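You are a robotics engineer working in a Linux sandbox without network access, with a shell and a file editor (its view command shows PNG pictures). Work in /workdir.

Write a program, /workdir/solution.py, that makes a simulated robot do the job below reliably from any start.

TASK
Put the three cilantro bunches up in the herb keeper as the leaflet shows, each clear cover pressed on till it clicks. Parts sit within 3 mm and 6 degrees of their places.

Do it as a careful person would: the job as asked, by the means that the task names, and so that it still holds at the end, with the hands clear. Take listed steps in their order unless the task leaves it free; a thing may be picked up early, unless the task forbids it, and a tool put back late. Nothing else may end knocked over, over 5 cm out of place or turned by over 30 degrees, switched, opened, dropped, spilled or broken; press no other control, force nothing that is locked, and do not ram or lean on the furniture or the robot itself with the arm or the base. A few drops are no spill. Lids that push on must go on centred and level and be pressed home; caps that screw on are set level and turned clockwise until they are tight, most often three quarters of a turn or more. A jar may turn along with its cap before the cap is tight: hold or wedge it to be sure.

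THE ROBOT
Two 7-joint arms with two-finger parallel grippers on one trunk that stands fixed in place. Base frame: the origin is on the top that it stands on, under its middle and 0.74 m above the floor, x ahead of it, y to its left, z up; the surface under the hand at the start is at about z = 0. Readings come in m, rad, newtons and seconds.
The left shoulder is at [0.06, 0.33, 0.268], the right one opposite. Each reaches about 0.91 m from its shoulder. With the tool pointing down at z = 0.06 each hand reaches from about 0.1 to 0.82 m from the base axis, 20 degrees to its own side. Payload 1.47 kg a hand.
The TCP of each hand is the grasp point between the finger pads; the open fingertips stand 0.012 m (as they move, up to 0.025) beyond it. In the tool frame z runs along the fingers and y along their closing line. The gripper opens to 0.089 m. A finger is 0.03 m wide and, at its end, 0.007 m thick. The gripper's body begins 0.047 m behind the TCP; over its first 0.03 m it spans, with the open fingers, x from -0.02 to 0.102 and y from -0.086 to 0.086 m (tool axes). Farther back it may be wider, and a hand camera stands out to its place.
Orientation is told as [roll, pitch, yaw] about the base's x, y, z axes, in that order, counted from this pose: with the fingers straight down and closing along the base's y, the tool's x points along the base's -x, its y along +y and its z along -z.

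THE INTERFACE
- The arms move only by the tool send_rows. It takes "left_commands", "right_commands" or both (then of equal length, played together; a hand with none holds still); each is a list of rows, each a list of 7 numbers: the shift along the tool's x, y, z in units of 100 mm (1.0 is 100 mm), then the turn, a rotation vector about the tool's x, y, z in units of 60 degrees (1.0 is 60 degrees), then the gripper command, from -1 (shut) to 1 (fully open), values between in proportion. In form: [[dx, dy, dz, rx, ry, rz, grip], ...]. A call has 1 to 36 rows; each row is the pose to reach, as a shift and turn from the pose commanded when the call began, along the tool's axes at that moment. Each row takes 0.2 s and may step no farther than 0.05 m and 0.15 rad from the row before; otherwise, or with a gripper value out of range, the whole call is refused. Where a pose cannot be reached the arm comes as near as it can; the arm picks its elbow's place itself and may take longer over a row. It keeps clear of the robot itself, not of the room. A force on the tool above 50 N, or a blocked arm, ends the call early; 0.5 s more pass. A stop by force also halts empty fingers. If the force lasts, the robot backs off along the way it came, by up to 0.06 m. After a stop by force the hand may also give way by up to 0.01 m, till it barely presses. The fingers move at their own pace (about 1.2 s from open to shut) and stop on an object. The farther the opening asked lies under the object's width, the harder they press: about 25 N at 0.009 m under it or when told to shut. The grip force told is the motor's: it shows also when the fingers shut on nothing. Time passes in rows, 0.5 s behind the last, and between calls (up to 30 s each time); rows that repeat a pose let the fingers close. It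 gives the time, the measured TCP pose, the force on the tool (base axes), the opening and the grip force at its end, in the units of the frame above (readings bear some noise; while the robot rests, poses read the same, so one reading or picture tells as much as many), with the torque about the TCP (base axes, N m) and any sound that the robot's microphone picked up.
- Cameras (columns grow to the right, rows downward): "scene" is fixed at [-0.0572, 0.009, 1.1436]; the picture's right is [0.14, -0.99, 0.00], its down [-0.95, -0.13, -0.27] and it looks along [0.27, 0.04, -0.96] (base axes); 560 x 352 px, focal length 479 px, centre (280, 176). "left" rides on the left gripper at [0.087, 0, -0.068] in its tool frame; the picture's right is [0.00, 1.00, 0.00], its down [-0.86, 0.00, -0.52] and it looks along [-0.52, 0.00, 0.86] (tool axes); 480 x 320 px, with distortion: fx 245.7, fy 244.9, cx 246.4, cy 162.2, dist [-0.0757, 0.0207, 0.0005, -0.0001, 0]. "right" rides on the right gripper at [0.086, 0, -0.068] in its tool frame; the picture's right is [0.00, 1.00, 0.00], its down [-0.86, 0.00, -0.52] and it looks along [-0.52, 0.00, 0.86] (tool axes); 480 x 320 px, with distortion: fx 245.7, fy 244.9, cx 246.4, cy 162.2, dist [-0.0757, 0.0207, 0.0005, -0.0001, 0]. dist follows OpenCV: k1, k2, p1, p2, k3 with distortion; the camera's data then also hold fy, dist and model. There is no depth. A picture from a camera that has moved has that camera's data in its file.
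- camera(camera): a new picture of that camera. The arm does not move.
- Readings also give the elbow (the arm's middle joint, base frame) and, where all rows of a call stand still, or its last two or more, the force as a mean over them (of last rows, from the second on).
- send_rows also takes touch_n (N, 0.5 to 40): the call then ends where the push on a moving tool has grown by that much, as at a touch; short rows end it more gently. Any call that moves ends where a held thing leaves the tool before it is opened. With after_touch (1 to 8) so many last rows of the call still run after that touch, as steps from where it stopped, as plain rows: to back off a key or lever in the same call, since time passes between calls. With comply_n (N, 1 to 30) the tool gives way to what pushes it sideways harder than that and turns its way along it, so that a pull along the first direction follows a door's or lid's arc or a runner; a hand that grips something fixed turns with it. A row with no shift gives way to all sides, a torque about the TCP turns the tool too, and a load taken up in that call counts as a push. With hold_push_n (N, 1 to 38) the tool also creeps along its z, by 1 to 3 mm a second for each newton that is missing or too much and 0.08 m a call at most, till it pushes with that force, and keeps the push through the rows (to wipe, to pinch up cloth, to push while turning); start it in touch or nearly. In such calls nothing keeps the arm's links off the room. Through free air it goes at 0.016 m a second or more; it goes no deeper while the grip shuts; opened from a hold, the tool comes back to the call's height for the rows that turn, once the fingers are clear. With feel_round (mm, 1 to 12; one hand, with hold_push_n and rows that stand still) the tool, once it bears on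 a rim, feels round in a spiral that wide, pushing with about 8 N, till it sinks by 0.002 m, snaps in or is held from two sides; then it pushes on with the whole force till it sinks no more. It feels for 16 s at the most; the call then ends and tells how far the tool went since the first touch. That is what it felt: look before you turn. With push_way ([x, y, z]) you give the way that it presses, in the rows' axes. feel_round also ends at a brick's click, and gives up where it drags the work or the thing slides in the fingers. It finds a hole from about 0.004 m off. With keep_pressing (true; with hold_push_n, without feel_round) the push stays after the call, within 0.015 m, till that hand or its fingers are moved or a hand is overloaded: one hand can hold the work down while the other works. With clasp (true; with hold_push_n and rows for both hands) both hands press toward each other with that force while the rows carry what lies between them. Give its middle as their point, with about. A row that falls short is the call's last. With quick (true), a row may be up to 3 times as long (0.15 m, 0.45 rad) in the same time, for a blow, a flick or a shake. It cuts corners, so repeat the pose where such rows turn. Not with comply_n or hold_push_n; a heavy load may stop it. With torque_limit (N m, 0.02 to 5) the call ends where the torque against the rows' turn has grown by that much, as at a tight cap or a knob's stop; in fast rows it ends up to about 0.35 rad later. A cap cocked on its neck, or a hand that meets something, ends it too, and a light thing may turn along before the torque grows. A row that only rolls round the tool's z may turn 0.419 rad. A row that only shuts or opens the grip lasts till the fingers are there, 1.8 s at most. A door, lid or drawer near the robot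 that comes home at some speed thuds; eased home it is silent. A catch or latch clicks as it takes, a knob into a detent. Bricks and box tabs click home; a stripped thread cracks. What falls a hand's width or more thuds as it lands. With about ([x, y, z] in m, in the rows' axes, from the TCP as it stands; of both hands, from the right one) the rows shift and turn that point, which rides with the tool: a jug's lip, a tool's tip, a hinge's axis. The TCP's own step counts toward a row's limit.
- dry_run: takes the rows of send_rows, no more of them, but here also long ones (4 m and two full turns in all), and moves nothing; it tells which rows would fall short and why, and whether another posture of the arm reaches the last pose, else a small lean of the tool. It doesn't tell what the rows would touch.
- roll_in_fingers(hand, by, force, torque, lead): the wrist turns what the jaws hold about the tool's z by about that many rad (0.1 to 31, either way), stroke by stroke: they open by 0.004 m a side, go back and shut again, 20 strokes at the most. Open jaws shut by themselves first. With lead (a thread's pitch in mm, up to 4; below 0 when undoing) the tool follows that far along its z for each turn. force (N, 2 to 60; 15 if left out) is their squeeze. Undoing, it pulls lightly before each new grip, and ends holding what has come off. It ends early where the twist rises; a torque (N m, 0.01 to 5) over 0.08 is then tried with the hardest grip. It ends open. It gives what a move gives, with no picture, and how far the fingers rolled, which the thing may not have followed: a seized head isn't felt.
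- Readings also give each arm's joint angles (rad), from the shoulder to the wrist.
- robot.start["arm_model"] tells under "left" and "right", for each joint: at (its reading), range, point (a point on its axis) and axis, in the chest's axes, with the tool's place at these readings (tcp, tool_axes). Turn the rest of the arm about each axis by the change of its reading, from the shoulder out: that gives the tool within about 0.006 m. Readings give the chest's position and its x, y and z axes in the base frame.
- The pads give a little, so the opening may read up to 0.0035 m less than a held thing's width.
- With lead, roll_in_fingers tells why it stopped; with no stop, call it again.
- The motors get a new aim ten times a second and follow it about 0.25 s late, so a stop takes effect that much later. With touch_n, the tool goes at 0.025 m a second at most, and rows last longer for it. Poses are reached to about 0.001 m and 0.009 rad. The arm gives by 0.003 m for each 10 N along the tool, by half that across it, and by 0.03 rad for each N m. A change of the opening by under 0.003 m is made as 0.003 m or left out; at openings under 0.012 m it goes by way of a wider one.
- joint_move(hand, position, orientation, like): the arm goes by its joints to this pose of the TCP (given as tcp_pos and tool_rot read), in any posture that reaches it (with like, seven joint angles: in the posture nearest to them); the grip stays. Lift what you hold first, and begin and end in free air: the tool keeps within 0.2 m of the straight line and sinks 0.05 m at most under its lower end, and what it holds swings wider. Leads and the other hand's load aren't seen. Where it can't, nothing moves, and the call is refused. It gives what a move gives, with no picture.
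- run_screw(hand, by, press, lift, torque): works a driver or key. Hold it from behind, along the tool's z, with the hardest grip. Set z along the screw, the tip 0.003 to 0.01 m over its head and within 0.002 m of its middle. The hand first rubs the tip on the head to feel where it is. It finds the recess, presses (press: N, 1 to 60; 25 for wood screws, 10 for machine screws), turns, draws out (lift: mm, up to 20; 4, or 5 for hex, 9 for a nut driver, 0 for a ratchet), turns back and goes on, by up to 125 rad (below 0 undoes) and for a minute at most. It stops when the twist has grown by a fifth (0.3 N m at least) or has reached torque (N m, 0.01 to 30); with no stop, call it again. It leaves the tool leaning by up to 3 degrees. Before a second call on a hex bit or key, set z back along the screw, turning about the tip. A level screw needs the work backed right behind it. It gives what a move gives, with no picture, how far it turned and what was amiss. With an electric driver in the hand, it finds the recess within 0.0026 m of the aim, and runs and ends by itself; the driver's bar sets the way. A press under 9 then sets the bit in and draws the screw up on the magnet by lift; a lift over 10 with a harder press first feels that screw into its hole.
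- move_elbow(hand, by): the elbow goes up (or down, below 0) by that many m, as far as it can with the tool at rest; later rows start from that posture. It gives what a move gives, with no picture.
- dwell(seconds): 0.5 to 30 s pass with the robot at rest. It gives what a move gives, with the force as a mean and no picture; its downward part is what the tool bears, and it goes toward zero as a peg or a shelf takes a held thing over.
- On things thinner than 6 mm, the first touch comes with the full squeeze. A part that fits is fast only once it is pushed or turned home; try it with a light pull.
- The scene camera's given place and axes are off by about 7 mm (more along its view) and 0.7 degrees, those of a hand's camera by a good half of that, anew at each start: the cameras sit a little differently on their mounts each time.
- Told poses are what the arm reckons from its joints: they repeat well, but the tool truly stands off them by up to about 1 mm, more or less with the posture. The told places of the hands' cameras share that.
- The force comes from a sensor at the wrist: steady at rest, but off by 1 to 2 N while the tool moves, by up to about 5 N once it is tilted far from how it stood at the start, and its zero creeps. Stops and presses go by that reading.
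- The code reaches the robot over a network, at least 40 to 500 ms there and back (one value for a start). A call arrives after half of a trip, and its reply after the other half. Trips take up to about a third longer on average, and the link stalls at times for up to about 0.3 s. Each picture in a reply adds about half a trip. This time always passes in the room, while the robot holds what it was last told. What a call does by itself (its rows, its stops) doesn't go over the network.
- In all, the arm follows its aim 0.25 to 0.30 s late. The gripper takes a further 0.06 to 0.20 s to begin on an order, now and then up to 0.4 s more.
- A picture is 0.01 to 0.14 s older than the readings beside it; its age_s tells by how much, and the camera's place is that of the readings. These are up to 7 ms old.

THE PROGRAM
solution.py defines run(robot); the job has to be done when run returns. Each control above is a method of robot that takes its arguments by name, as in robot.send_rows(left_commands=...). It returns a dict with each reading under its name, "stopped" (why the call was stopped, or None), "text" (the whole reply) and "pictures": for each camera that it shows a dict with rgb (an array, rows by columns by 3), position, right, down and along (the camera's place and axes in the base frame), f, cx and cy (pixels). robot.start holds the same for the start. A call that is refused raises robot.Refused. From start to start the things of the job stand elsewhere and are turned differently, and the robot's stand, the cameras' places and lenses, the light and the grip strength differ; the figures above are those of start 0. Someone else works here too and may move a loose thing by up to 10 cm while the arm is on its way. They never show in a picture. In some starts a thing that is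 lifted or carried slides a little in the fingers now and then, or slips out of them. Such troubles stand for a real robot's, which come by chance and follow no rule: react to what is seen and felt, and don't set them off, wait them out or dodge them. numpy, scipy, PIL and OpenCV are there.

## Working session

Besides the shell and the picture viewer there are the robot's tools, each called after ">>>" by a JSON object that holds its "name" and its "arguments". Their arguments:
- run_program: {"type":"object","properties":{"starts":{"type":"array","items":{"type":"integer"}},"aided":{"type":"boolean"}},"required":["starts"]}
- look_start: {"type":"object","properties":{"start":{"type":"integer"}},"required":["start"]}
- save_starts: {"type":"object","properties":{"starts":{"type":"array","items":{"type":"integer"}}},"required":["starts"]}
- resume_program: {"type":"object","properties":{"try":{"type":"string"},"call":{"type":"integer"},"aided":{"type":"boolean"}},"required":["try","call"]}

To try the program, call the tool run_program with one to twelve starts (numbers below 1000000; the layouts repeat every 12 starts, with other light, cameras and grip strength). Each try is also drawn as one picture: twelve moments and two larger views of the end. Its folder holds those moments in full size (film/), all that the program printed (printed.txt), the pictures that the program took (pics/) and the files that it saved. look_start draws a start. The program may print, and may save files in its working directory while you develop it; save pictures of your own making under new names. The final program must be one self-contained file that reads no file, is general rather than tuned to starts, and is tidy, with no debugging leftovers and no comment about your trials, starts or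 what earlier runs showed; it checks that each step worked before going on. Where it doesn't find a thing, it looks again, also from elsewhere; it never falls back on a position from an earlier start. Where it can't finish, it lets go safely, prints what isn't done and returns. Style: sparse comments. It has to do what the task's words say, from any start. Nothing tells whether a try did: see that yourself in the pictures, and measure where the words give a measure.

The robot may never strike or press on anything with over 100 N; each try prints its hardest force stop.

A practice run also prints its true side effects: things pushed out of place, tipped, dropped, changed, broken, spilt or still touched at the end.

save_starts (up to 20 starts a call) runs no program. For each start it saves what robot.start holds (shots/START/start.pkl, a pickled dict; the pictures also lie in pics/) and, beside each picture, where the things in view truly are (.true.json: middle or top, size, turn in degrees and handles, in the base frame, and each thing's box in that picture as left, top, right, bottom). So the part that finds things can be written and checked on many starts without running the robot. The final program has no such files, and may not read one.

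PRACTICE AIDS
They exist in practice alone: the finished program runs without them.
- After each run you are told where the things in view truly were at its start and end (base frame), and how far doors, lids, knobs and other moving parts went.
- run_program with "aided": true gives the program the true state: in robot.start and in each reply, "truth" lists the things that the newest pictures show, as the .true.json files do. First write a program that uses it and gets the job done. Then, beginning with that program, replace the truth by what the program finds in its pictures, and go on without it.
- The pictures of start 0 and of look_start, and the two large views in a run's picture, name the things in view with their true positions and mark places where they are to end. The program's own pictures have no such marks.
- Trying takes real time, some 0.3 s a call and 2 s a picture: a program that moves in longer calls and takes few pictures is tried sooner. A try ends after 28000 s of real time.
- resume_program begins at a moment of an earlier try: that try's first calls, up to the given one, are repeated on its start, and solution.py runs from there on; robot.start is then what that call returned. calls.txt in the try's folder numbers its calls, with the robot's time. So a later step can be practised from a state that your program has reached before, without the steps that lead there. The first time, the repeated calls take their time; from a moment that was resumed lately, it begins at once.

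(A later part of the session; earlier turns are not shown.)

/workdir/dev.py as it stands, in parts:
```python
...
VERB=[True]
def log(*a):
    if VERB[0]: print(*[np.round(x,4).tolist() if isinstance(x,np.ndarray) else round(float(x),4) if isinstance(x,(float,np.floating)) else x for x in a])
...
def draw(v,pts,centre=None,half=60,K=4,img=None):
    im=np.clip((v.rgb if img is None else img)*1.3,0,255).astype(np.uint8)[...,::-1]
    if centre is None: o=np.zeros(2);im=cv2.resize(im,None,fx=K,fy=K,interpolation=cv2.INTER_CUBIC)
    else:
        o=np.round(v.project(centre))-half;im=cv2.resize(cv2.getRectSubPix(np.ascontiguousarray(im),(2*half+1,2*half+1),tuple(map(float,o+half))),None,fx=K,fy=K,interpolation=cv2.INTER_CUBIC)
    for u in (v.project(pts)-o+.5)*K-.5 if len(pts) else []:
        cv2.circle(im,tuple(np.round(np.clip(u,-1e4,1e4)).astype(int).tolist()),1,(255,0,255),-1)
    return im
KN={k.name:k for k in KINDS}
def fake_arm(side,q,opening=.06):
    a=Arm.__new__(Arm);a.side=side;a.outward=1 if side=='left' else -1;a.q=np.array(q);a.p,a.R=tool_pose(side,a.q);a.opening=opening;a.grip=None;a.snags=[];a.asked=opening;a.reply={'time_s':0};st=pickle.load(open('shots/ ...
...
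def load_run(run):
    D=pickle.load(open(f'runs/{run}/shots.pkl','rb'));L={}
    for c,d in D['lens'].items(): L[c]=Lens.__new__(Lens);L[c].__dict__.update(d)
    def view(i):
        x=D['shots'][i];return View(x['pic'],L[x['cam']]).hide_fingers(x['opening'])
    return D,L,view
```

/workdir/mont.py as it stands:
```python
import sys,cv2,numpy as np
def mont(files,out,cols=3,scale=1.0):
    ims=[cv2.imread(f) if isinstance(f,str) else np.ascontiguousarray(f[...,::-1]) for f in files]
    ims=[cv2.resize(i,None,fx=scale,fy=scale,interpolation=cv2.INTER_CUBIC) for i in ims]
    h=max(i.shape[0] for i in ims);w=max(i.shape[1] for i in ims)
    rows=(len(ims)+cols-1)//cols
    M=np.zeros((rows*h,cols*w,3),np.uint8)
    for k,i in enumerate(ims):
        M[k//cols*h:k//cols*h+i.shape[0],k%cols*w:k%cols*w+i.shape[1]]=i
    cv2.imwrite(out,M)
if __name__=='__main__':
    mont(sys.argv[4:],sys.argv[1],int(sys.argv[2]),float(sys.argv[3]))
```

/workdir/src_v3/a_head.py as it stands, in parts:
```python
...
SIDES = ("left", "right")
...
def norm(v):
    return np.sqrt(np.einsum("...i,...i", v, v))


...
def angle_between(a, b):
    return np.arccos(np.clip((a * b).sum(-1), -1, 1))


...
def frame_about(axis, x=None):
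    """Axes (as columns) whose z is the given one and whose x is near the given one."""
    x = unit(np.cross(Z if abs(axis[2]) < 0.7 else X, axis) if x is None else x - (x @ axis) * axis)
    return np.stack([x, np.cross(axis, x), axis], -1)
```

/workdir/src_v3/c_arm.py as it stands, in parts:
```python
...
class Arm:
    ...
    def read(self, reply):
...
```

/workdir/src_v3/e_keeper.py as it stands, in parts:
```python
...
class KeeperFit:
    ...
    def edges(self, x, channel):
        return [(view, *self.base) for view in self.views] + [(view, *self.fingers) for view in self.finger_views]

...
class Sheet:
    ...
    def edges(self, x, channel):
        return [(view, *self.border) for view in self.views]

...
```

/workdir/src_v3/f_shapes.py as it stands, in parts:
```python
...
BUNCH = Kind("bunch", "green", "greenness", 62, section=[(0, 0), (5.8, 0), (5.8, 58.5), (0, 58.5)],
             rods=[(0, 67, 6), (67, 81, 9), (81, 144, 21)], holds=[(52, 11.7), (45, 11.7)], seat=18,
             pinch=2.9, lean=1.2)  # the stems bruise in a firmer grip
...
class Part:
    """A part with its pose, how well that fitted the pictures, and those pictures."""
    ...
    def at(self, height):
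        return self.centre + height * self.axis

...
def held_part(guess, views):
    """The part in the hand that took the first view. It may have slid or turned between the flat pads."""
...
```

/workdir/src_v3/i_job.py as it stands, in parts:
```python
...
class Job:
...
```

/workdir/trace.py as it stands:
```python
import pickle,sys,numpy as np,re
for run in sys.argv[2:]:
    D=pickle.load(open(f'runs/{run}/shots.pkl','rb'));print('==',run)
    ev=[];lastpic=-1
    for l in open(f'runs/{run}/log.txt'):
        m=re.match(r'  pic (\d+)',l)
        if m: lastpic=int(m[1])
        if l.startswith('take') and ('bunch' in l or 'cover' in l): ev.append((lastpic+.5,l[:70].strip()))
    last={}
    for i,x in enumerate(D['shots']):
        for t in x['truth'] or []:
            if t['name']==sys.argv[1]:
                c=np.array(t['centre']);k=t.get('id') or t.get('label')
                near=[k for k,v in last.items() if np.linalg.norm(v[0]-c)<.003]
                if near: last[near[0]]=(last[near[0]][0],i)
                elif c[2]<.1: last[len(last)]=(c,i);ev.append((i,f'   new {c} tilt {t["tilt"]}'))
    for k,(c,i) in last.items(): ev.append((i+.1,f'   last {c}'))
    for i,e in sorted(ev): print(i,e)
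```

```bash
cd /workdir && sed -n 125,166p runs/019_start11/log.txt | grep -v "^travel\|identify" | cut -c1-200
```

```text
   TRUE before cup [0.26, 0.416, 0.026] tilt 85 est-true [-0.8, -1.1, 0.3] 83.1
at part [0.108, 0.3652, -0.0556] [-0.3, -0.3, 0.3]
shut 0.0469 27.6 [-0.3, -0.3, 0.6]
lifted 0.0469 27.1 [0.1, 0.0, -0.3]
lay down [0.28, 0.17, 0.038] [1.0, 0.0, 0.0]
  pic 31 call 112
  pic 32 call 114
  pic 33 call 116
confirm stem holder [0.3886, 0.1073, 0.029] [-0.0049, 0.0016, 1.0] 3 met 0.8463 0.7363
confirm cup [0.2771, 0.1661, 0.0367] [0.9946, -0.0098, 0.103] 3 met 0.7892 0.9502
loose st(345,294,28|0|0.83) st(373,376,24|22|0.73) bu(281,-365,31|90|0.66) bu(281,-290,30|90|0.68) bu(280,-440,30|90|0.67) co(442,-521,38|90|0.74) co(437,-330,38|89|0.78) co(494,-218,38|90|0.57) st(38
  snap 3
take left cup [0.2771, 0.1661, 0.0367] [0.9946, -0.0098, 0.103] grip [0.0117, 0.0, 0.0212] [-0.7071, 0.0, -0.7071] costs 0.6318 0.7634 R [-0.6305, 0.0062, -0.7762] [-0.7762, 0.0077, 0.6305]
  pic 34 call 122
confirm cup [0.2767, 0.1662, 0.0363] [0.9958, -0.0055, 0.0916] 1 met 0.8399 1.0
   TRUE before cup [0.277, 0.167, 0.036] tilt 85 est-true [-0.0, -0.9, 0.7] 84.4
at part [-0.7845, -0.0675, -0.2578] [-0.5, -0.1, 0.5]
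shut 0.0541 21.8 [-0.3, -0.1, 0.5]
lifted 0.0541 22.2 [-0.2, 0.0, -0.3]
refused 1 [1.6, -0.4, -0.9, 2.4, 1.1, 0.8, -0.8] [1.2, -0.1, -0.3, 2.6, 2.4, 0.1, 0.6]
put 0 0.814 [0.3536, -0.6124, -0.7071] [-0.3536, 0.6124, -0.7071]
watcher [-0.3035, -0.854, 0.4226] 0.23 across 0.7594 sight 0.0159 behind 1.0
  pic 35 call 132
  pic 36 call 133
held fits 0.3797 0.3785 [0.0761, -0.0425, 0.1949] 0.3248
hold [0.0, 0.0, 1.9] 7.0956
   TRUE held cup [0.348, 0.01, 0.107] tilt 5 est-true [1.9, 0.9, 0.2] 7.3
put 0 0.4947 [0.2641, -0.7433, -0.6146] [-0.2175, 0.5749, -0.7888]
watcher [-0.5226, -0.7404, 0.4226] 0.23 across 0.8188 sight 0.0139 behind 1.0
  pic 37 call 138
  pic 38 call 139
held fits 0.3611 0.3111 [0.2, 1.3, -0.6] 0.2647
```

```bash
cd /workdir && grep -h "^held fits" runs/019_*/log.txt | wc -l; for s in 0 3 4 6 8 9 10 11; do awk '/^take/{k=$3} /^held fits/{printf "%s:%.2f/%.2f ", substr(k,1,3),$3,$4}' runs/019_start$s/log.txt; echo; done; grep -h "MOVED" runs/019_*/log.txt | wc -l
```

```text
104
cup:0.59/0.24 cup:0.43/0.46 cup:0.48/0.48 ste:0.66/0.66 ste:0.63/0.63 ste:0.59/0.46 bun:0.31/0.43 bun:0.27/0.32 bun:0.35/0.37 cov:0.41/0.40 cov:0.29/0.29 cov:0.60/0.54 
cup:0.62/0.62 cup:0.67/0.67 cup:0.64/0.64 cup:0.62/0.51 ste:0.67/0.68 ste:0.67/0.66 ste:0.69/0.69 bun:0.40/0.37 bun:0.40/0.41 bun:0.36/0.17 cov:0.49/0.49 cov:0.47/0.47 cov:0.57/0.57 
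cup:0.67/0.67 cup:0.66/0.66 cup:0.69/0.28 ste:0.68/0.68 ste:0.63/0.63 ste:0.67/0.67 bun:0.32/0.35 bun:0.35/0.21 bun:0.39/0.34 bun:0.42/0.43 bun:0.30/0.33 cov:0.49/0.49 cov:0.51/0.51 cov:0.26/0.29 
cup:0.66/0.66 cup:0.33/0.28 cup:0.57/0.57 ste:0.50/0.40 ste:0.60/0.60 ste:0.51/0.36 bun:0.40/0.40 bun:0.40/0.43 bun:0.31/0.29 cov:0.45/0.45 cov:0.48/0.48 cov:0.35/0.34 
cup:0.67/0.67 cup:0.59/0.60 cup:0.66/0.66 ste:0.60/0.61 ste:0.61/0.61 ste:0.56/0.55 bun:0.40/0.40 bun:0.41/0.35 bun:0.40/0.40 cov:0.53/0.53 cov:0.41/0.41 cov:0.32/0.28 
cup:0.64/0.64 cup:0.60/0.59 cup:0.64/0.64 ste:0.51/0.48 ste:0.50/0.50 ste:0.55/0.56 bun:0.44/0.44 bun:0.46/0.46 bun:0.42/0.44 bun:0.38/0.38 bun:0.39/0.39 bun:0.36/0.37 bun:0.34/0.34 bun:0.52/0.52 cov:0.47/0.47 cov:0.46/0.46 
cup:0.51/0.52 cup:0.57/0.46 cup:0.59/0.59 ste:0.56/0.56 ste:0.53/0.39 ste:0.54/0.44 bun:0.39/0.36 bun:0.39/0.37 bun:0.45/0.45 cov:0.58/0.58 cov:0.38/0.38 cov:0.54/0.54 
cup:0.64/0.64 cup:0.58/0.58 cup:0.38/0.38 cup:0.36/0.31 ste:0.61/0.45 ste:0.61/0.45 ste:0.59/0.59 bun:0.40/0.34 bun:0.42/0.40 bun:0.36/0.36 cov:0.49/0.49 cov:0.46/0.46 cov:0.35/0.28 
0
```

```bash
cd /workdir && cat > t.py <<'E'
exec(open('dev.py').read())
D,L,view=load_run('019_start11')
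ims=[]
for i in (35,36,37,38):
    v=view(i);t=[t for t in D['shots'][i]['truth'] if t['name']=='keeper cup' and t['centre'][2]>.08][0]
    ims.append(draw(v,[],np.array(t['centre']),60,3)[...,::-1])
D,L,view=load_run('019_start6')
k=[i for i,x in enumerate(D['shots']) if any(t['name']=='keeper cup' and t['centre'][2]>.08 for t in x['truth'] or [])];print(k)
for i in k[2:6]:
    v=view(i);t=[t for t in D['shots'][i]['truth'] if t['name']=='keeper cup' and t['centre'][2]>.08][0]
    ims.append(draw(v,[],np.array(t['centre']),60,3)[...,::-1])
mont(ims,'v/a.png',4,1)
E
python3 t.py
```

```text
[21, 22, 26, 33, 34]
```

View /workdir/v/a.png

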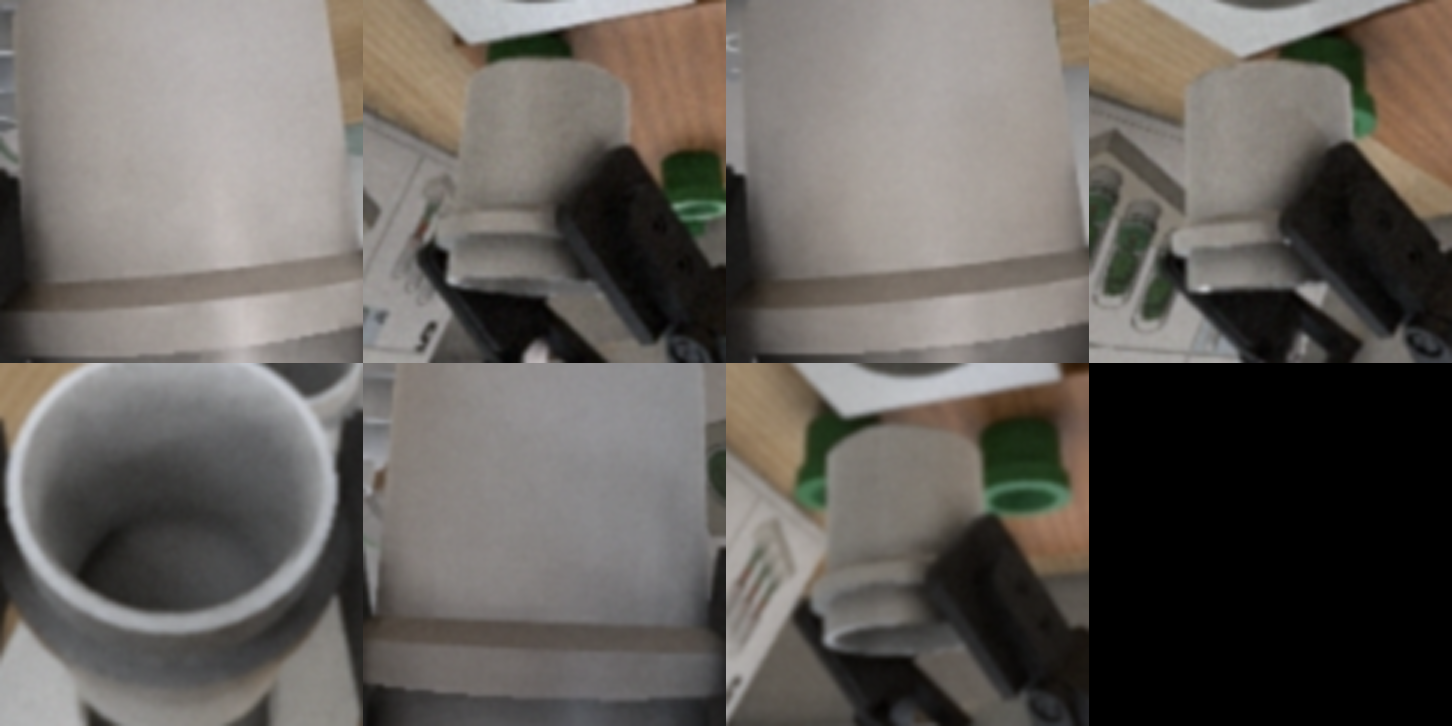

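```bash
cd /workdir && sed -n 268,345p runs/019_start4/log.txt | grep -v "^travel\|identify\|^confirm\|^loose" | cut -c1-210; grep -n -B3 "^no way" runs/019_start{3,6,8,10,11}/log.txt | grep -v "TRUE\|^--" | cut -c5-150 | head -60
```

```text
take right bunch [0.2752, -0.3106, 0.0296] [0.9958, 0.0897, -0.0157] grip [-0.0097, 0.0, 0.0103] [-0.9659, 0.0, -0.2588] costs 0.2083 1.0999 R [-0.2728, -0.0246, -0.9617] [-0.9579, -0.0863, 0.2739]
  pic 60 call 230
   TRUE before bunch [0.285, -0.311, 0.03] tilt 90 est-true [0.4, 0.7, -0.9] 92.0
at part [0.2278, 0.1918, -0.2917] [-0.2, 0.0, 0.6]
shut 0.0112 4.4 [0.1, 0.1, 0.6]
lifted 0.0112 4.0 [-0.6, 0.2, 0.2]
refused 0 [0.8, 0.4, -1.2, 1.9, -1.5, -0.5, -0.2] [0.5, 0.1, -0.6, 1.8, -0.2, 0.9, 0.3]
refused 1 [0.8, 0.4, -1.2, 1.9, -1.5, -0.5, -0.2] [0.7, 0.2, -0.9, 1.9, -0.9, 0.2, 0.1]
put 2 1.9059 [-0.8365, 0.483, -0.2588] [0.2241, -0.1294, -0.9659]
watcher [0.417, 0.8047, 0.4226] 0.23 across 0.9988 sight 0.0179 behind 0.089
  pic 61 call 243
  pic 62 call 244
held fits 0.3901 0.343 [-3.7, 2.2, 0.2] 0.0
hold [-0.3017, 0.4438, -0.9115] 0.6339
   TRUE held bunch [0.35, -0.159, 0.198] tilt 2 est-true [-1.0, 0.4, -0.2] 0.5
base from here [-0.2, -0.1, 0.1, 1.3] 0.7029
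down [0.3, 0.9, 35.2] [1.1, 2.3, 1.1]
TROUBLE there is no way to the keeper with the bunch None
lay down [0.57, -0.27, 0.021] [1.0, 0.0, 0.0]
  pic 63 call 259
  pic 64 call 261
  pic 65 call 264
base from here [0.5, 0.7, 3.8, 0.0] 0.6725
lean [-0.0692, 0.0986, 0.9927] 0.7563 0.0255
lean [-0.0616, 0.1049, 0.9926] 0.8391 0.089
   TRUE put stem holder [0.349, -0.16, 0.064] tilt 0 est-true [0.7, 0.9, -0.2] 0.5
seated stem holder 0.7619 0.7105 [0.0001, -0.0003, -0.0002] [-0.004, -0.008, 1.0]
slots [3, 3, 2]
  pic 66 call 267
  pic 67 call 269
  pic 68 call 272
  snap 9
take right bunch [0.5701, -0.2694, 0.0195] [0.9999, 0.0074, -0.0127] grip [-0.0097, 0.0, 0.0103] [-0.9659, 0.0, -0.2588] costs 0.2083 0.7916 R [-0.2711, -0.002, -0.9626] [-0.9625, -0.0071, 0.2711]
  pic 69 call 277
   TRUE before bunch [0.582, -0.27, 0.02] tilt 90 est-true [-1.6, -0.3, 1.6] 89.0
at part [-0.0103, 0.0257, 0.056] [-0.1, 0.2, 0.0]
shut 0.0112 9.5 [0.0, 0.1, 0.2]
lifted 0.0112 9.1 [-0.2, 0.2, -0.6]
put 2 1.784 [-0.8365, 0.483, -0.2588] [0.2241, -0.1294, -0.9659]
watcher [0.417, 0.8047, 0.4226] 0.23 across 0.9989 sight 0.018 behind 0.0884
  pic 70 call 286
  pic 71 call 287
held fits 0.4199 0.4276 [-0.5014, 0.2751, 0.2398] 0.0
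hold [-4.6, 2.4, 2.6] 3.3309
   TRUE held bunch [0.348, -0.158, 0.2] tilt 1 est-true [-3.1, 2.0, 1.5] 3.1
base from here [-0.2, 0.0, -0.7, 1.1] 0.6927
down [0.6, 0.2, 39.8] [0.9, 2.9, 0.7]
TROUBLE there is no way to the keeper with the bunch None
lay down [0.57, -0.27, 0.021] [1.0, 0.0, 0.0]
  pic 72 call 302
  pic 73 call 304
  pic 74 call 306
base from here [0.1, 0.3, 4.1, -0.1] 0.6276
/019_start3/log.txt-99-refused 1 [1.6, 0.6, -1.7, 2.4, -1.7, -0.8, 1.0] [1.8, 0.2, -1.2, 2.2, -1.0, -0.2, 0.9]
/019_start3/log.txt-100-travel left 2 miss 0.0269 t 180.0
/019_start3/log.txt-101-put 1 0.0785 [0.0, 0.0, -1.0] [0.9848, -0.1736, 0.0]
/019_start3/log.txt:102:no way right 2
/019_start3/log.txt-162-lifted 0.046 19.7 [0.0, -0.2, -0.3]
/019_start3/log.txt-163-travel left 2 miss 0.0579 t 303.6
/019_start3/log.txt-164-put 2 0.8441 [0.0, 0.0, -1.0] [0.866, -0.5, 0.0]
/019_start3/log.txt:165:no way right 1
/019_start6/log.txt-169-lifted 0.0459 19.8 [0.2, -0.2, -0.5]
/019_start6/log.txt-170-travel left 1 miss 0.0569 t 308.9
/019_start6/log.txt-171-put 2 0.911 [0.1664, -0.1983, -0.9659] [-0.6209, 0.7399, -0.2588]
/019_start6/log.txt:172:no way right 1
/019_start8/log.txt-203-lifted 0.0464 26.4 [0.5, 0.3, -0.2]
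/019_start8/log.txt-204-travel left 1 miss 0.034 t 360.0
/019_start8/log.txt-205-put 1 0.6213 [0.2549, -0.0449, -0.9659] [-0.9513, 0.1677, -0.2588]
/019_start8/log.txt:206:no way right 1
/019_start10/log.txt-73-lifted 0.0552 27.1 [0.1, 0.3, -0.3]
/019_start10/log.txt-74-travel left 1 miss 0.0462 t 101.4
/019_start10/log.txt-75-put 2 0.3017 [0.0, 0.0, -1.0] [0.866, -0.5, 0.0]
/019_start10/log.txt:76:no way right 2
/019_start11/log.txt-499-identify cup [0.1071, -0.349, 0.0474] [0.0625, -0.1903, 0.9797] 2 0.2541 met 0.2909 0.4561 1.0
/019_start11/log.txt-500-loose co(494,-218,38|90|0.67) st(388,108,29|0|0.80) co(442,-521,38|91|0.70) bu(284,-290,31|88|0.71) co(437,-330,38|89|0.7
/019_start11/log.txt-501-travel right 1 miss 0.0373 t 651.8
/019_start11/log.txt:502:no way left 1
```

```bash
cd /workdir && cat > held.py <<'E'
exec(open('dev.py').read())
import re
NAMES={'cup':'keeper cup','stem holder':'stem holder','bunch':'cilantro bunch','cover':'clear cover'}
def cases(runs,kinds):
    for run in runs:
        D,L,view=load_run(run);pics=[];grip=None
        for l in open(f'runs/{run}/log.txt'):
            m=re.match(r'take (\w+) ([a-z ]+) \[.*grip (\[.*?\]) (\[.*?\])',l)
            if m: grip=(m[1],Part(KN[m[2]],np.array(eval(m[3])),np.array(eval(m[4]))))
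            if l.startswith('put '): pics=[]
            m=re.match(r'  pic (\d+)',l)
            if m: pics.append(int(m[1]))
            if l.startswith('held fits') and grip:
                side,h=grip;grip=None
                if h.kind.name not in kinds: continue
                x=D['shots'][pics[0]];arms={c:fake_arm(c,x['q'][c],x['openings'][c]) for c in SIDES}
                v0=view(pics[0]);g=Part(h.kind,v0.p+v0.R@h.centre,v0.R@h.axis);views=[]
                j=Job.__new__(Job);j.left,j.right=arms['left'],arms['right']
                for i in pics:
                    x=D['shots'][i];a=arms[x['cam']];a.lens=L[x['cam']];a.picture=lambda x=x:x['pic'];views.append(j.view(a,g.centre))
                T=[t for t in x['truth'] if t['name']==NAMES[h.kind.name]];t=min(T,key=lambda t:norm(g.centre-t['centre']))
                yield run,pics,g,views,t
def err(p,t,R): return '%s t%.1f'%(np.round((p.at((p.kind.low+p.kind.high)/2)-t['centre'])@R*1000,1),np.degrees(angle_between(p.axis,Z)))
RUNS=[f'019_start{s}' for s in (0,3,4,6,8,9,10,11)]
E
cat > t.py <<'E'
exec(open('held.py').read())
VERB[0]=False
ims=[]
for run,pics,g,views,t in cases(RUNS,['bunch']):
    p=held_part(g,views) or g;R=views[0].R
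    print(run[4:],pics,'true tilt',t['tilt'],'guess',err(g,t,R),'est',err(p,t,R),'end moved',np.round((p.at(BUNCH.low)-g.at(BUNCH.low))@R*1000,1),'%.2f'%p.met)
    if len(ims)<12 and run[9:] in('9','4','11'):
        for v in views:
            pts=BUNCH.shape.edges((v.eye-p.centre)@frame_about(p.axis),True)[0]@frame_about(p.axis).T+p.centre
            ims.append(cv2.resize(draw(v,pts,p.at(-.02),110 if v is views[0] else 55,3 if v is views[0] else 6)[...,::-1],(360,360),interpolation=cv2.INTER_AREA))
mont(ims,'v/a.png',4,1)
E
python3 t.py
```

```text
start0 [51, 52] true tilt 0 guess [ 2.7 -0.2  1.6] t0.2 est [-1.9 -1.   2.1] t1.7 end moved [-3.7 -1.3 -1.5] 0.42
start0 [56, 57] true tilt 1 guess [-5.1  0.1  1.9] t0.1 est [-5.1  0.1  1.9] t0.1 end moved [0. 0. 0.] 1.00
start0 [61, 62] true tilt 1 guess [-1.2 -0.2  0.4] t0.2 est [-1.2 -0.2  0.4] t0.2 end moved [0. 0. 0.] 1.00
start3 [57, 58] true tilt 1 guess [ 0.4  1.1 -0.6] t0.3 est [-1.3  1.5 -0. ] t1.0 end moved [-2.   0.8  1.5] 0.44
start3 [62, 63] true tilt 3 guess [ 1.2  0.9 -3.3] t0.5 est [-1.6  1.5  1.4] t2.4 end moved [-2.1  0.6  1.9] 0.43
start3 [71, 72] true tilt 1 guess [0.8 0.9 0.8] t0.3 est [0.8 0.9 0.8] t0.3 end moved [0. 0. 0.] 1.00
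start4 [51, 52] true tilt 2 guess [ 1.1  0.4 -2. ] t0.1 est [ 1.1  0.4 -2. ] t0.1 end moved [0. 0. 0.] 1.00
start4 [56, 57] true tilt 2 guess [ 0.8  0.1 -1.9] t0.2 est [ 0.8  0.1 -1.9] t0.2 end moved [0. 0. 0.] 1.00
start4 [61, 62] true tilt 2 guess [ 0.6 -0.7 -1. ] t0.4 est [ 0.6 -0.7 -1. ] t0.4 end moved [0. 0. 0.] 1.00
start4 [70, 71] true tilt 1 guess [ 2.6 -1.2 -2.5] t0.2 est [-2.3 -0.8  2.4] t2.5 end moved [-4.2  1.   1.8] 0.41
start4 [79, 80] true tilt 2 guess [1.5 0.1 1.7] t0.0 est [1.5 0.1 1.7] t0.0 end moved [0. 0. 0.] 1.00
start6 [53, 54] true tilt 1 guess [ 0.8 -1.6 -1.4] t0.1 est [ 0.6 -0.8 -1.4] t1.2 end moved [ 0.3  1.3 -1.2] 0.38
start6 [58, 59] true tilt 4 guess [ 1.6 -1.7 -2.4] t0.0 est [-0.8 -1.   2. ] t4.4 end moved [-0.2  1.  -0.7] 0.40
start6 [63, 64] true tilt 1 guess [ 0.3 -1.8 -1.3] t0.1 est [ 0.3 -1.8 -1.3] t0.1 end moved [0. 0. 0.] 1.00
start8 [55, 56] true tilt 1 guess [ 0.8 -0.7 -1.4] t0.3 est [ 0.7 -0.2  0.1] t1.8 end moved [-0.8  0.8  3.8] 0.39
start8 [60, 61] true tilt 0 guess [ 0.1 -0.9 -2. ] t0.2 est [ 0.2 -0.4  0.5] t0.5 end moved [-0.   0.8  3.3] 0.42
start8 [65, 66] true tilt 1 guess [ 0.2 -1.3  0.9] t0.3 est [ 0.5 -0.8  1.1] t1.3 end moved [-0.2  0.9  2. ] 0.38
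start9 [51, 52] true tilt 1 guess [ 0.3 -1.  -0.6] t0.1 est [-2.6 -0.6  2.5] t2.6 end moved [-2.1  1.  -0. ] 0.45
start9 [56, 57] true tilt 0 guess [-0.1 -0.9  1.4] t0.3 est [-1.8 -0.4  2.5] t1.6 end moved [-1.3  0.8 -0.5] 0.45
start9 [61, 62] true tilt 0 guess [-1.1 -1.   2.7] t0.2 est [-2.2 -0.5  3.2] t2.8 end moved [ 0.3  0.9 -2.8] 0.43
start9 [78, 79] true tilt 2 guess [ 1.6 -1.   2.7] t0.3 est [-1.3 -0.4  3. ] t2.9 end moved [-1.6  1.1 -2.8] 0.51
start10 [62, 63] true tilt 3 guess [ 0.7  1.7 -1.1] t0.2 est [-0.9  2.1 -0.3] t0.1 end moved [-1.6  0.5  0.8] 0.38
start10 [67, 68] true tilt 2 guess [-0.   1.6  0. ] t0.2 est [-2.3  2.3  3.2] t0.5 end moved [-2.4  1.1  3.3] 0.43
start10 [72, 73] true tilt 0 guess [ 1.6  1.8 -1.5] t0.1 est [-0.5  1.2 -0.6] t1.0 end moved [-2.4 -1.   2.2] 0.42
start11 [141, 142] true tilt 0 guess [-0.3 -1.   0.7] t0.4 est [-1.3 -0.5  0.7] t0.9 end moved [-1.1  1.2  0.2] 0.42
start11 [146, 147] true tilt 0 guess [-0.7 -0.9  1.3] t0.3 est [-2.1 -0.4  4.5] t3.3 end moved [-0.4  0.8 -0.9] 0.42
start11 [151, 152] true tilt 2 guess [ 0.4  0.1 -0.4] t0.1 est [3.7 0.1 1.8] t4.4 end moved [ 2.1 -0.  -3.1] 0.37
```

View /workdir/v/a.png

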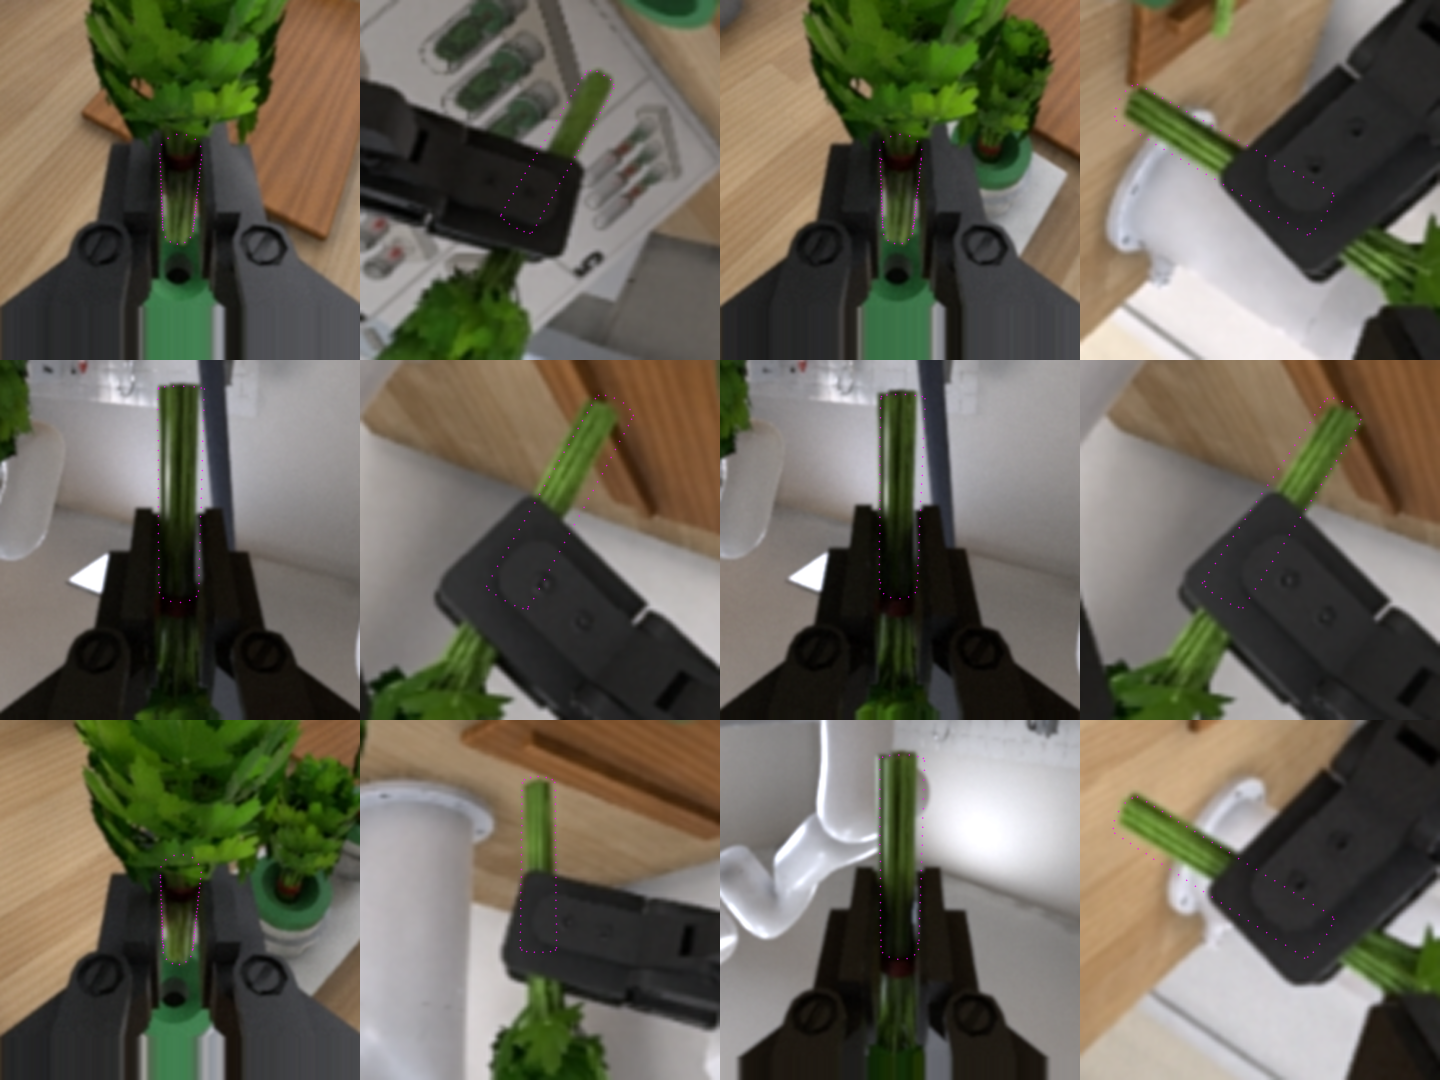

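```bash
cd /workdir && sed -n 258,300p runs/019_start9/log.txt | grep -v "^travel\|identify\|^confirm\|^loose" | cut -c1-210; cat > t.py <<'E'
exec(open('dev.py').read())
D,L,view=load_run('019_start9')
print([(t['name'][:8],t['centre'],t['tilt'],t['yaw']) for t in D['shots'][62]['truth'] if 'cover' in t['name'] or 'board' in t['name'] or 'holder' in t['name']])
print(D['snaps'][8]['loose'])
mont([D['shots'][i]['pic']['rgb'] for i in (61,62,63,64)],'v/a.png',2,1.3)
E
python3 t.py
```

```text
watcher [0.6186, 0.6624, 0.4226] 0.23 across 0.9984 sight 0.0186 behind 0.0851
  pic 56 call 226
  pic 57 call 227
held fits 0.4645 0.4645 [0.0, 0.0, 0.0] 0.0179
hold [-1.1, 1.0, 1.1] 1.3942
   TRUE held bunch [0.351, -0.074, 0.199] tilt 0 est-true [-2.1, 1.9, 1.1] 1.6
base from here [0.6, -0.0, -1.7, 0.4] 0.7001
down [-0.0068, 0.4697, -0.4512] [-0.2, 1.2, -0.8]
  pic 58 call 232
  pic 59 call 233
lean [-0.1145, 0.0416, 0.9925] 0.7748 0.061
  snap 8
take right bunch [0.2834, -0.4554, 0.0259] [0.9995, -0.031, -0.002] grip [-0.0091, 0.0, 0.0127] [-0.9063, 0.0, -0.4226] costs 0.651 1.0958 R [-0.4242, 0.0132, -0.9055] [-0.905, 0.0281, 0.4244]
  pic 60 call 240
   TRUE before bunch [0.294, -0.456, 0.03] tilt 90 est-true [-0.7, 0.3, -3.4] 90.3
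at part [0.0576, 0.6023, -0.017] [0.2, 0.8, -0.1]
shut 0.0112 7.5 [0.1, 0.8, -0.1]
lifted 0.0112 6.6 [0.1, 1.0, -0.4]
put 2 1.34 [-0.7849, 0.4532, -0.4226] [0.366, -0.2113, -0.9063]
watcher [0.417, 0.8047, 0.4226] 0.23 across 0.999 sight 0.0192 behind 0.0894
  pic 61 call 251
  pic 62 call 252
held fits 0.4202 0.4373 [0.2226, -0.1324, 0.0299] 0.121
hold [-0.0628, 0.2058, 0.6567] 2.9408
   TRUE held bunch [0.352, -0.161, 0.199] tilt 0 est-true [-3.3, 2.1, 0.6] 2.9
base from here [0.5986, 0.0253, -0.9666, -0.0467] 0.5019
down [0.0, -0.4, 17.0] [-0.1, 1.1, -0.5]
put 2 1.28 [-0.8709, 0.3169, -0.3756] [0.3528, -0.1287, -0.9268]
watcher [0.417, 0.8047, 0.4226] 0.23 across 0.9918 sight 0.0183 behind 0.0891
  pic 63 call 259
  pic 64 call 260
held fits 0.3793 0.3793 [0.0, 0.0, 0.0] 0.0
hold [-0.5439, 0.3765, -0.5981] 0.5688
   TRUE held bunch [0.354, -0.16, 0.199] tilt 3 est-true [-4.1, 1.4, -0.7] 0.5
[('stem hol', [0.351, -0.159, 0.064], 0, 34.0), ('stem hol', [0.35, -0.073, 0.065], 1, 157.0), ('stem hol', [0.349, 0.012, 0.065], 3, -77.0), ('clear co', [0.429, -0.227, 0.029], 91, 98.0), ('clear co', [0.405, -0.355, 0.037], 90, 165.0), ('clear co', [1.345, -0.31, 0.028], 90, -170.0), ('herb boa', [0.35, -0.383, 0.011], 0, -92.0), ('cup boar', [0.306, 0.229, 0.005], 0, -88.0)]
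[('bunch', array([ 0.2834, -0.4554,  0.0259]), array([ 0.9995, -0.031 , -0.002 ])), ('cover', array([ 0.3756, -0.262 ,  0.0388]), array([ 0.9937, -0.112 ,  0.0013])), ('cover', array([ 0.4341, -0.3087,  0.0381]), array([-0.2591, -0.9658,  0.0045])), ('cover', array([ 0.4713, -0.4182,  0.0383]), array([ 0.2408, -0.9706,  0.0066]))]
```

View /workdir/v/a.png

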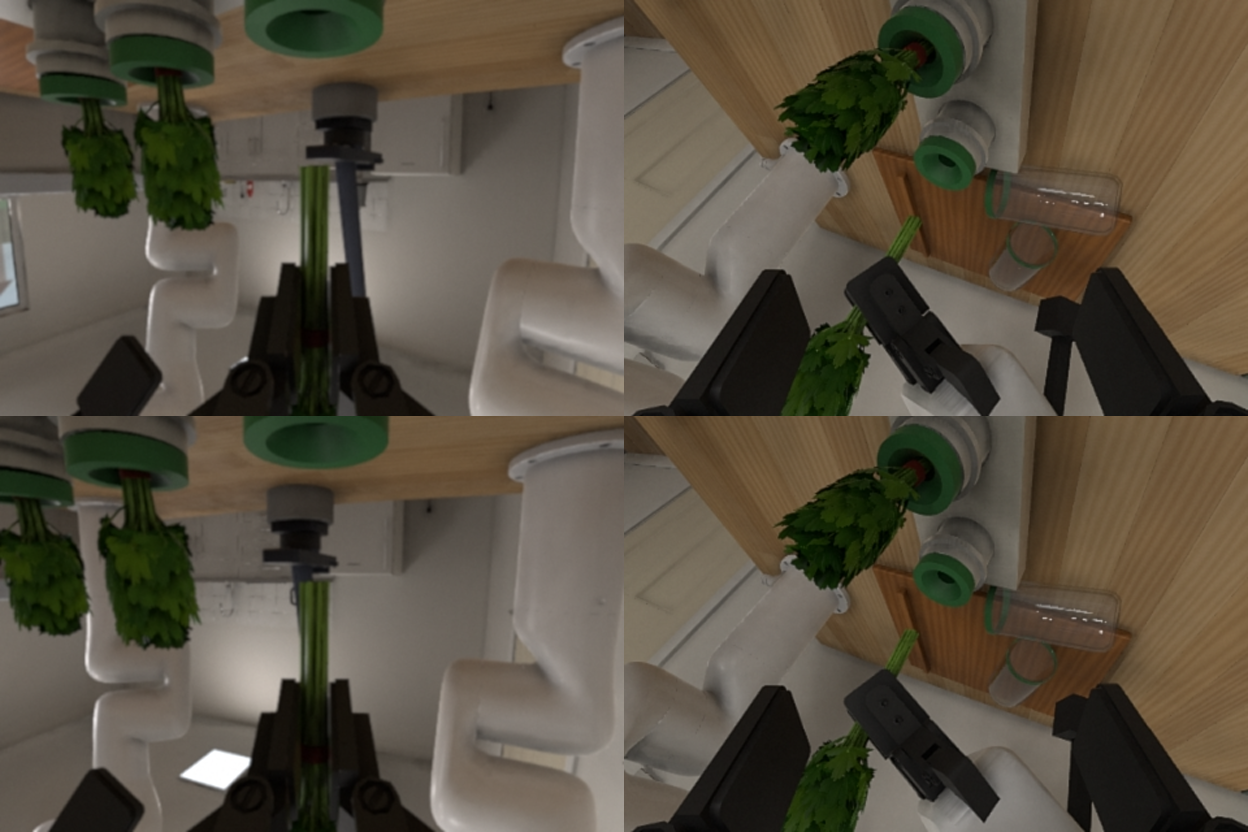

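```bash
cd /workdir && sed -n 284,372p runs/019_start4/log.txt | grep  "^loose\|^confirm cover\|^identify\|TROUBLE\|^down\|^put\|snap" | cut -c1-190; cat > t.py <<'E'
exec(open('dev.py').read())
D,L,view=load_run('019_start4')
for i in (50,55,60,62,65,71,80): print(i,[(t['centre'],t['tilt'],t['yaw']) for t in D['shots'][i]['truth'] if 'cover' in t['name']])
E
python3 t.py; python3 trace.py "clear cover" 019_start9 019_start0 019_start6 019_start8 019_start10 019_start3 019_start11| grep -v last | cut -c1-60
```

```text
down [0.3, 0.9, 35.2] [1.1, 2.3, 1.1]
TROUBLE there is no way to the keeper with the bunch None
loose co(486,-415,38|90|0.63) co(516,-436,39|89|0.59) co(361,-294,40|89|0.64) bu(570,-270,21|90|0.00) cpu 81
loose co(486,-415,38|90|0.63) co(516,-436,39|89|0.59) co(361,-294,40|89|0.64) bu(570,-269,20|91|0.68) cpu 81
  snap 9
put 2 1.784 [-0.8365, 0.483, -0.2588] [0.2241, -0.1294, -0.9659]
down [0.6, 0.2, 39.8] [0.9, 2.9, 0.7]
TROUBLE there is no way to the keeper with the bunch None
loose co(486,-415,38|90|0.63) co(516,-436,39|89|0.59) co(361,-294,40|89|0.64) bu(570,-270,21|90|0.00) cpu 87
confirm cover [0.4901, -0.4124, 0.0346] [-0.3939, 0.9188, 0.0257] 2 met 0.1498 0.1521
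confirm cover [0.5218, -0.4415, 0.0383] [-0.603, -0.7977, -0.0019] 2 met 0.6941 0.7395
confirm cover [0.362, -0.2924, 0.0421] [0.9832, 0.151, -0.1025] 2 met 0.12 0.0631
identify cover [0.3546, -0.2408, 0.038] [0.9718, 0.2146, -0.0975] 2 0.2168 met 0.6928 0.5316 0.5492
loose co(522,-442,38|90|0.69) bu(571,-271,18|91|0.66) co(355,-241,38|96|0.69) cpu 88
  snap 10
50 [([0.413, -0.286, 0.038], 90, 57.0), ([0.469, -0.366, 0.038], 90, -166.0), ([0.484, -0.48, 0.038], 90, -43.0)]
55 [([0.404, -0.231, 0.033], 94, 101.0), ([0.423, -0.382, 0.038], 90, -161.0), ([0.489, -0.483, 0.037], 90, -38.0)]
60 [([0.404, -0.231, 0.033], 94, 102.0), ([0.423, -0.382, 0.038], 90, -161.0), ([0.489, -0.483, 0.037], 90, -38.0)]
62 [([0.404, -0.231, 0.033], 94, 102.0), ([0.423, -0.382, 0.038], 90, -161.0), ([0.489, -0.483, 0.037], 90, -38.0)]
65 [([0.405, -0.231, 0.033], 95, 103.0), ([0.423, -0.382, 0.038], 90, -161.0), ([0.489, -0.483, 0.037], 90, -38.0)]
71 [([0.405, -0.231, 0.033], 95, 103.0), ([0.423, -0.382, 0.038], 90, -161.0), ([0.489, -0.483, 0.037], 90, -38.0)]
80 [([0.406, -0.23, 0.033], 96, 107.0), ([0.423, -0.382, 0.038], 90, -161.0), ([0.489, -0.483, 0.037], 90, -38.0)]
== 019_start9
0    new [ 0.42  -0.36   0.038] tilt 90
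0    new [ 0.428 -0.269  0.038] tilt 90
0    new [ 0.484 -0.47   0.038] tilt 90
49.5 take right bunch [0.29, -0.3048, 0.0302] [0.9984, -0.04
51    new [ 0.407 -0.356  0.038] tilt 90
51    new [ 0.429 -0.227  0.029] tilt 92
51    new [ 1.345 -0.31   0.028] tilt 90
54.5 take right bunch [0.2867, -0.3795, 0.0283] [0.9993, -0.
59.5 take right bunch [0.2834, -0.4554, 0.0259] [0.9995, -0.
76.5 take right bunch [0.5693, -0.1881, 0.0176] [1.0, -0.003
84.5 take right cover [0.3766, -0.2332, 0.0292] [0.993, 0.11
87.5 take right cover [0.4186, -0.3044, 0.037] [-0.2539, -0.
90.5 take right cover [0.4713, -0.4182, 0.0383] [0.2408, -0.
== 019_start0
0    new [ 0.371 -0.371  0.038] tilt 90
0    new [ 0.388 -0.171  0.038] tilt 90
0    new [ 0.399 -0.08   0.028] tilt 90
49.5 take right bunch [0.2284, -0.1882, 0.0324] [0.999, -0.0
51    new [ 0.366 -0.373  0.038] tilt 90
51    new [ 0.387 -0.165  0.038] tilt 90
54.5 take right bunch [0.2273, -0.2629, 0.03] [0.9998, 0.003
59.5 take right bunch [0.2317, -0.3377, 0.0288] [0.9998, 0.0
64.5 take right cover [0.3888, -0.4191, 0.0365] [-0.35, 0.93
67.5 take right cover [0.4395, -0.165, 0.0378] [-0.9958, -0.
69    new [ 0.389 -0.176  0.037] tilt 90
71.5 take right cover [0.4411, -0.1706, 0.0368] [-0.9972, -0
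74.5 take right cover [0.4259, -0.0344, 0.0263] [-0.5923, -0
== 019_start6
0    new [ 0.458 -0.285  0.038] tilt 90
0    new [ 0.48  -0.41   0.038] tilt 90
3    new [ 0.416 -0.479  0.038] tilt 90
51.5 take right bunch [0.2852, -0.3192, 0.0295] [0.9991, -0.
53    new [ 0.41  -0.479  0.038] tilt 90
53    new [ 0.452 -0.284  0.038] tilt 89
53    new [ 0.472 -0.409  0.038] tilt 90
56.5 take right bunch [0.2808, -0.4695, 0.0296] [0.9994, -0.
60    new [ 0.456 -0.29   0.037] tilt 90
61.5 take right bunch [0.2843, -0.3946, 0.0302] [0.999, -0.0
66.5 take right cover [0.4783, -0.4606, 0.0394] [0.0301, 0.9
76.5 take right cover [0.4718, -0.4611, 0.038] [0.0295, 0.99
79.5 take right cover [0.4113, -0.5306, 0.0377] [0.0072, 1.0
82.5 take right cover [0.4723, -0.2376, 0.0367] [-0.3021, -0
== 019_start8
0    new [ 0.432 -0.352  0.038] tilt 90
0    new [ 0.45  -0.454  0.066] tilt 0
0    new [ 0.496 -0.14   0.028] tilt 90
53.5 take right bunch [0.2822, -0.2884, 0.031] [0.9999, -0.0
55    new [ 0.441 -0.303  0.038] tilt 90
58.5 take right bunch [0.2839, -0.3632, 0.0291] [1.0, -0.004
63.5 take right bunch [0.2833, -0.4385, 0.0273] [0.9999, -0.
67    new [ 0.432 -0.356  0.038] tilt 90
68    new [ 0.432 -0.359  0.038] tilt 90
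68.5 take right cover [0.4517, -0.4511, 0.0161] [-0.0119, -0
69    new [ 0.43  -0.366  0.038] tilt 90
71.5 take right cover [0.4853, -0.3599, 0.038] [-0.9855, 0.1
78.5 take right cover [0.4836, -0.3742, 0.0382] [-0.9856, 0.
81.5 take right cover [0.5384, -0.1722, 0.0264] [-0.7779, 0.
== 019_start10
0    new [ 0.465 -0.233  0.038] tilt 90
0    new [ 0.47  -0.478  0.038] tilt 90
0    new [ 0.478 -0.391  0.038] tilt 90
60.5 take right bunch [0.2812, -0.44, 0.0293] [0.9998, 0.003
62    new [ 0.46  -0.233  0.037] tilt 89
65.5 take right bunch [0.2808, -0.2901, 0.0292] [0.9999, -0.
70.5 take right bunch [0.2816, -0.3655, 0.0311] [0.9994, -0.
75.5 take right cover [0.4622, -0.1808, 0.038] [0.0878, -0.9
78.5 take right cover [0.4255, -0.4507, 0.0369] [0.8393, -0.
80    new [ 0.473 -0.394  0.037] tilt 90
81.5 take right cover [0.4487, -0.3483, 0.0371] [0.5639, -0.
== 019_start3
0    new [ 0.25  -0.175  0.028] tilt 90
0    new [ 0.421 -0.461  0.038] tilt 90
0    new [ 0.446 -0.231  0.037] tilt 89
51.5 take right bunch [0.2828, -0.4395, 0.0282] [1.0, -0.002
55.5 take right bunch [0.2819, -0.3636, 0.0291] [0.9999, 0.0
60.5 take right bunch [0.2818, -0.289, 0.0311] [0.9995, -0.0
65.5 take right bunch [0.2547, -0.4254, 0.0287] [0.9999, -0.
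69.5 take right bunch [0.5711, -0.2904, 0.0193] [0.9997, 0.0
74.5 take right cover [0.3803, -0.4937, 0.0364] [0.7831, 0.6
76    new [ 0.481 -0.376  0.038] tilt 90
81.5 take right cover [0.4714, -0.4269, 0.0354] [0.1658, 0.9
84.5 take right cover [0.4726, -0.1853, 0.0357] [-0.5073, -0
87.5 take right cover [0.2121, -0.1388, 0.0283] [0.7218, -0.
== 019_start11
0    new [ 0.438 -0.382  0.038] tilt 90
0    new [ 0.465 -0.262  0.038] tilt 90
0    new [ 0.472 -0.479  0.038] tilt 90
139.5 take right bunch [0.2829, -0.4401, 0.0277] [0.9999, 0.
141    new [ 0.393 -0.384  0.038] tilt 90
141    new [ 0.461 -0.259  0.038] tilt 90
141    new [ 0.476 -0.482  0.037] tilt 90
144.5 take right bunch [0.2828, -0.3646, 0.0279] [1.0, 0.003
146    new [ 0.386 -0.384  0.038] tilt 90
149.5 take right bunch [0.2826, -0.2891, 0.0281] [0.9999, 0.
157.5 take right cover [0.441, -0.5215, 0.037] [0.6097, 0.79
160.5 take right cover [0.4893, -0.2146, 0.0373] [-0.5501, -
163.5 take right cover [0.3856, -0.3316, 0.0384] [0.0366, -0
```

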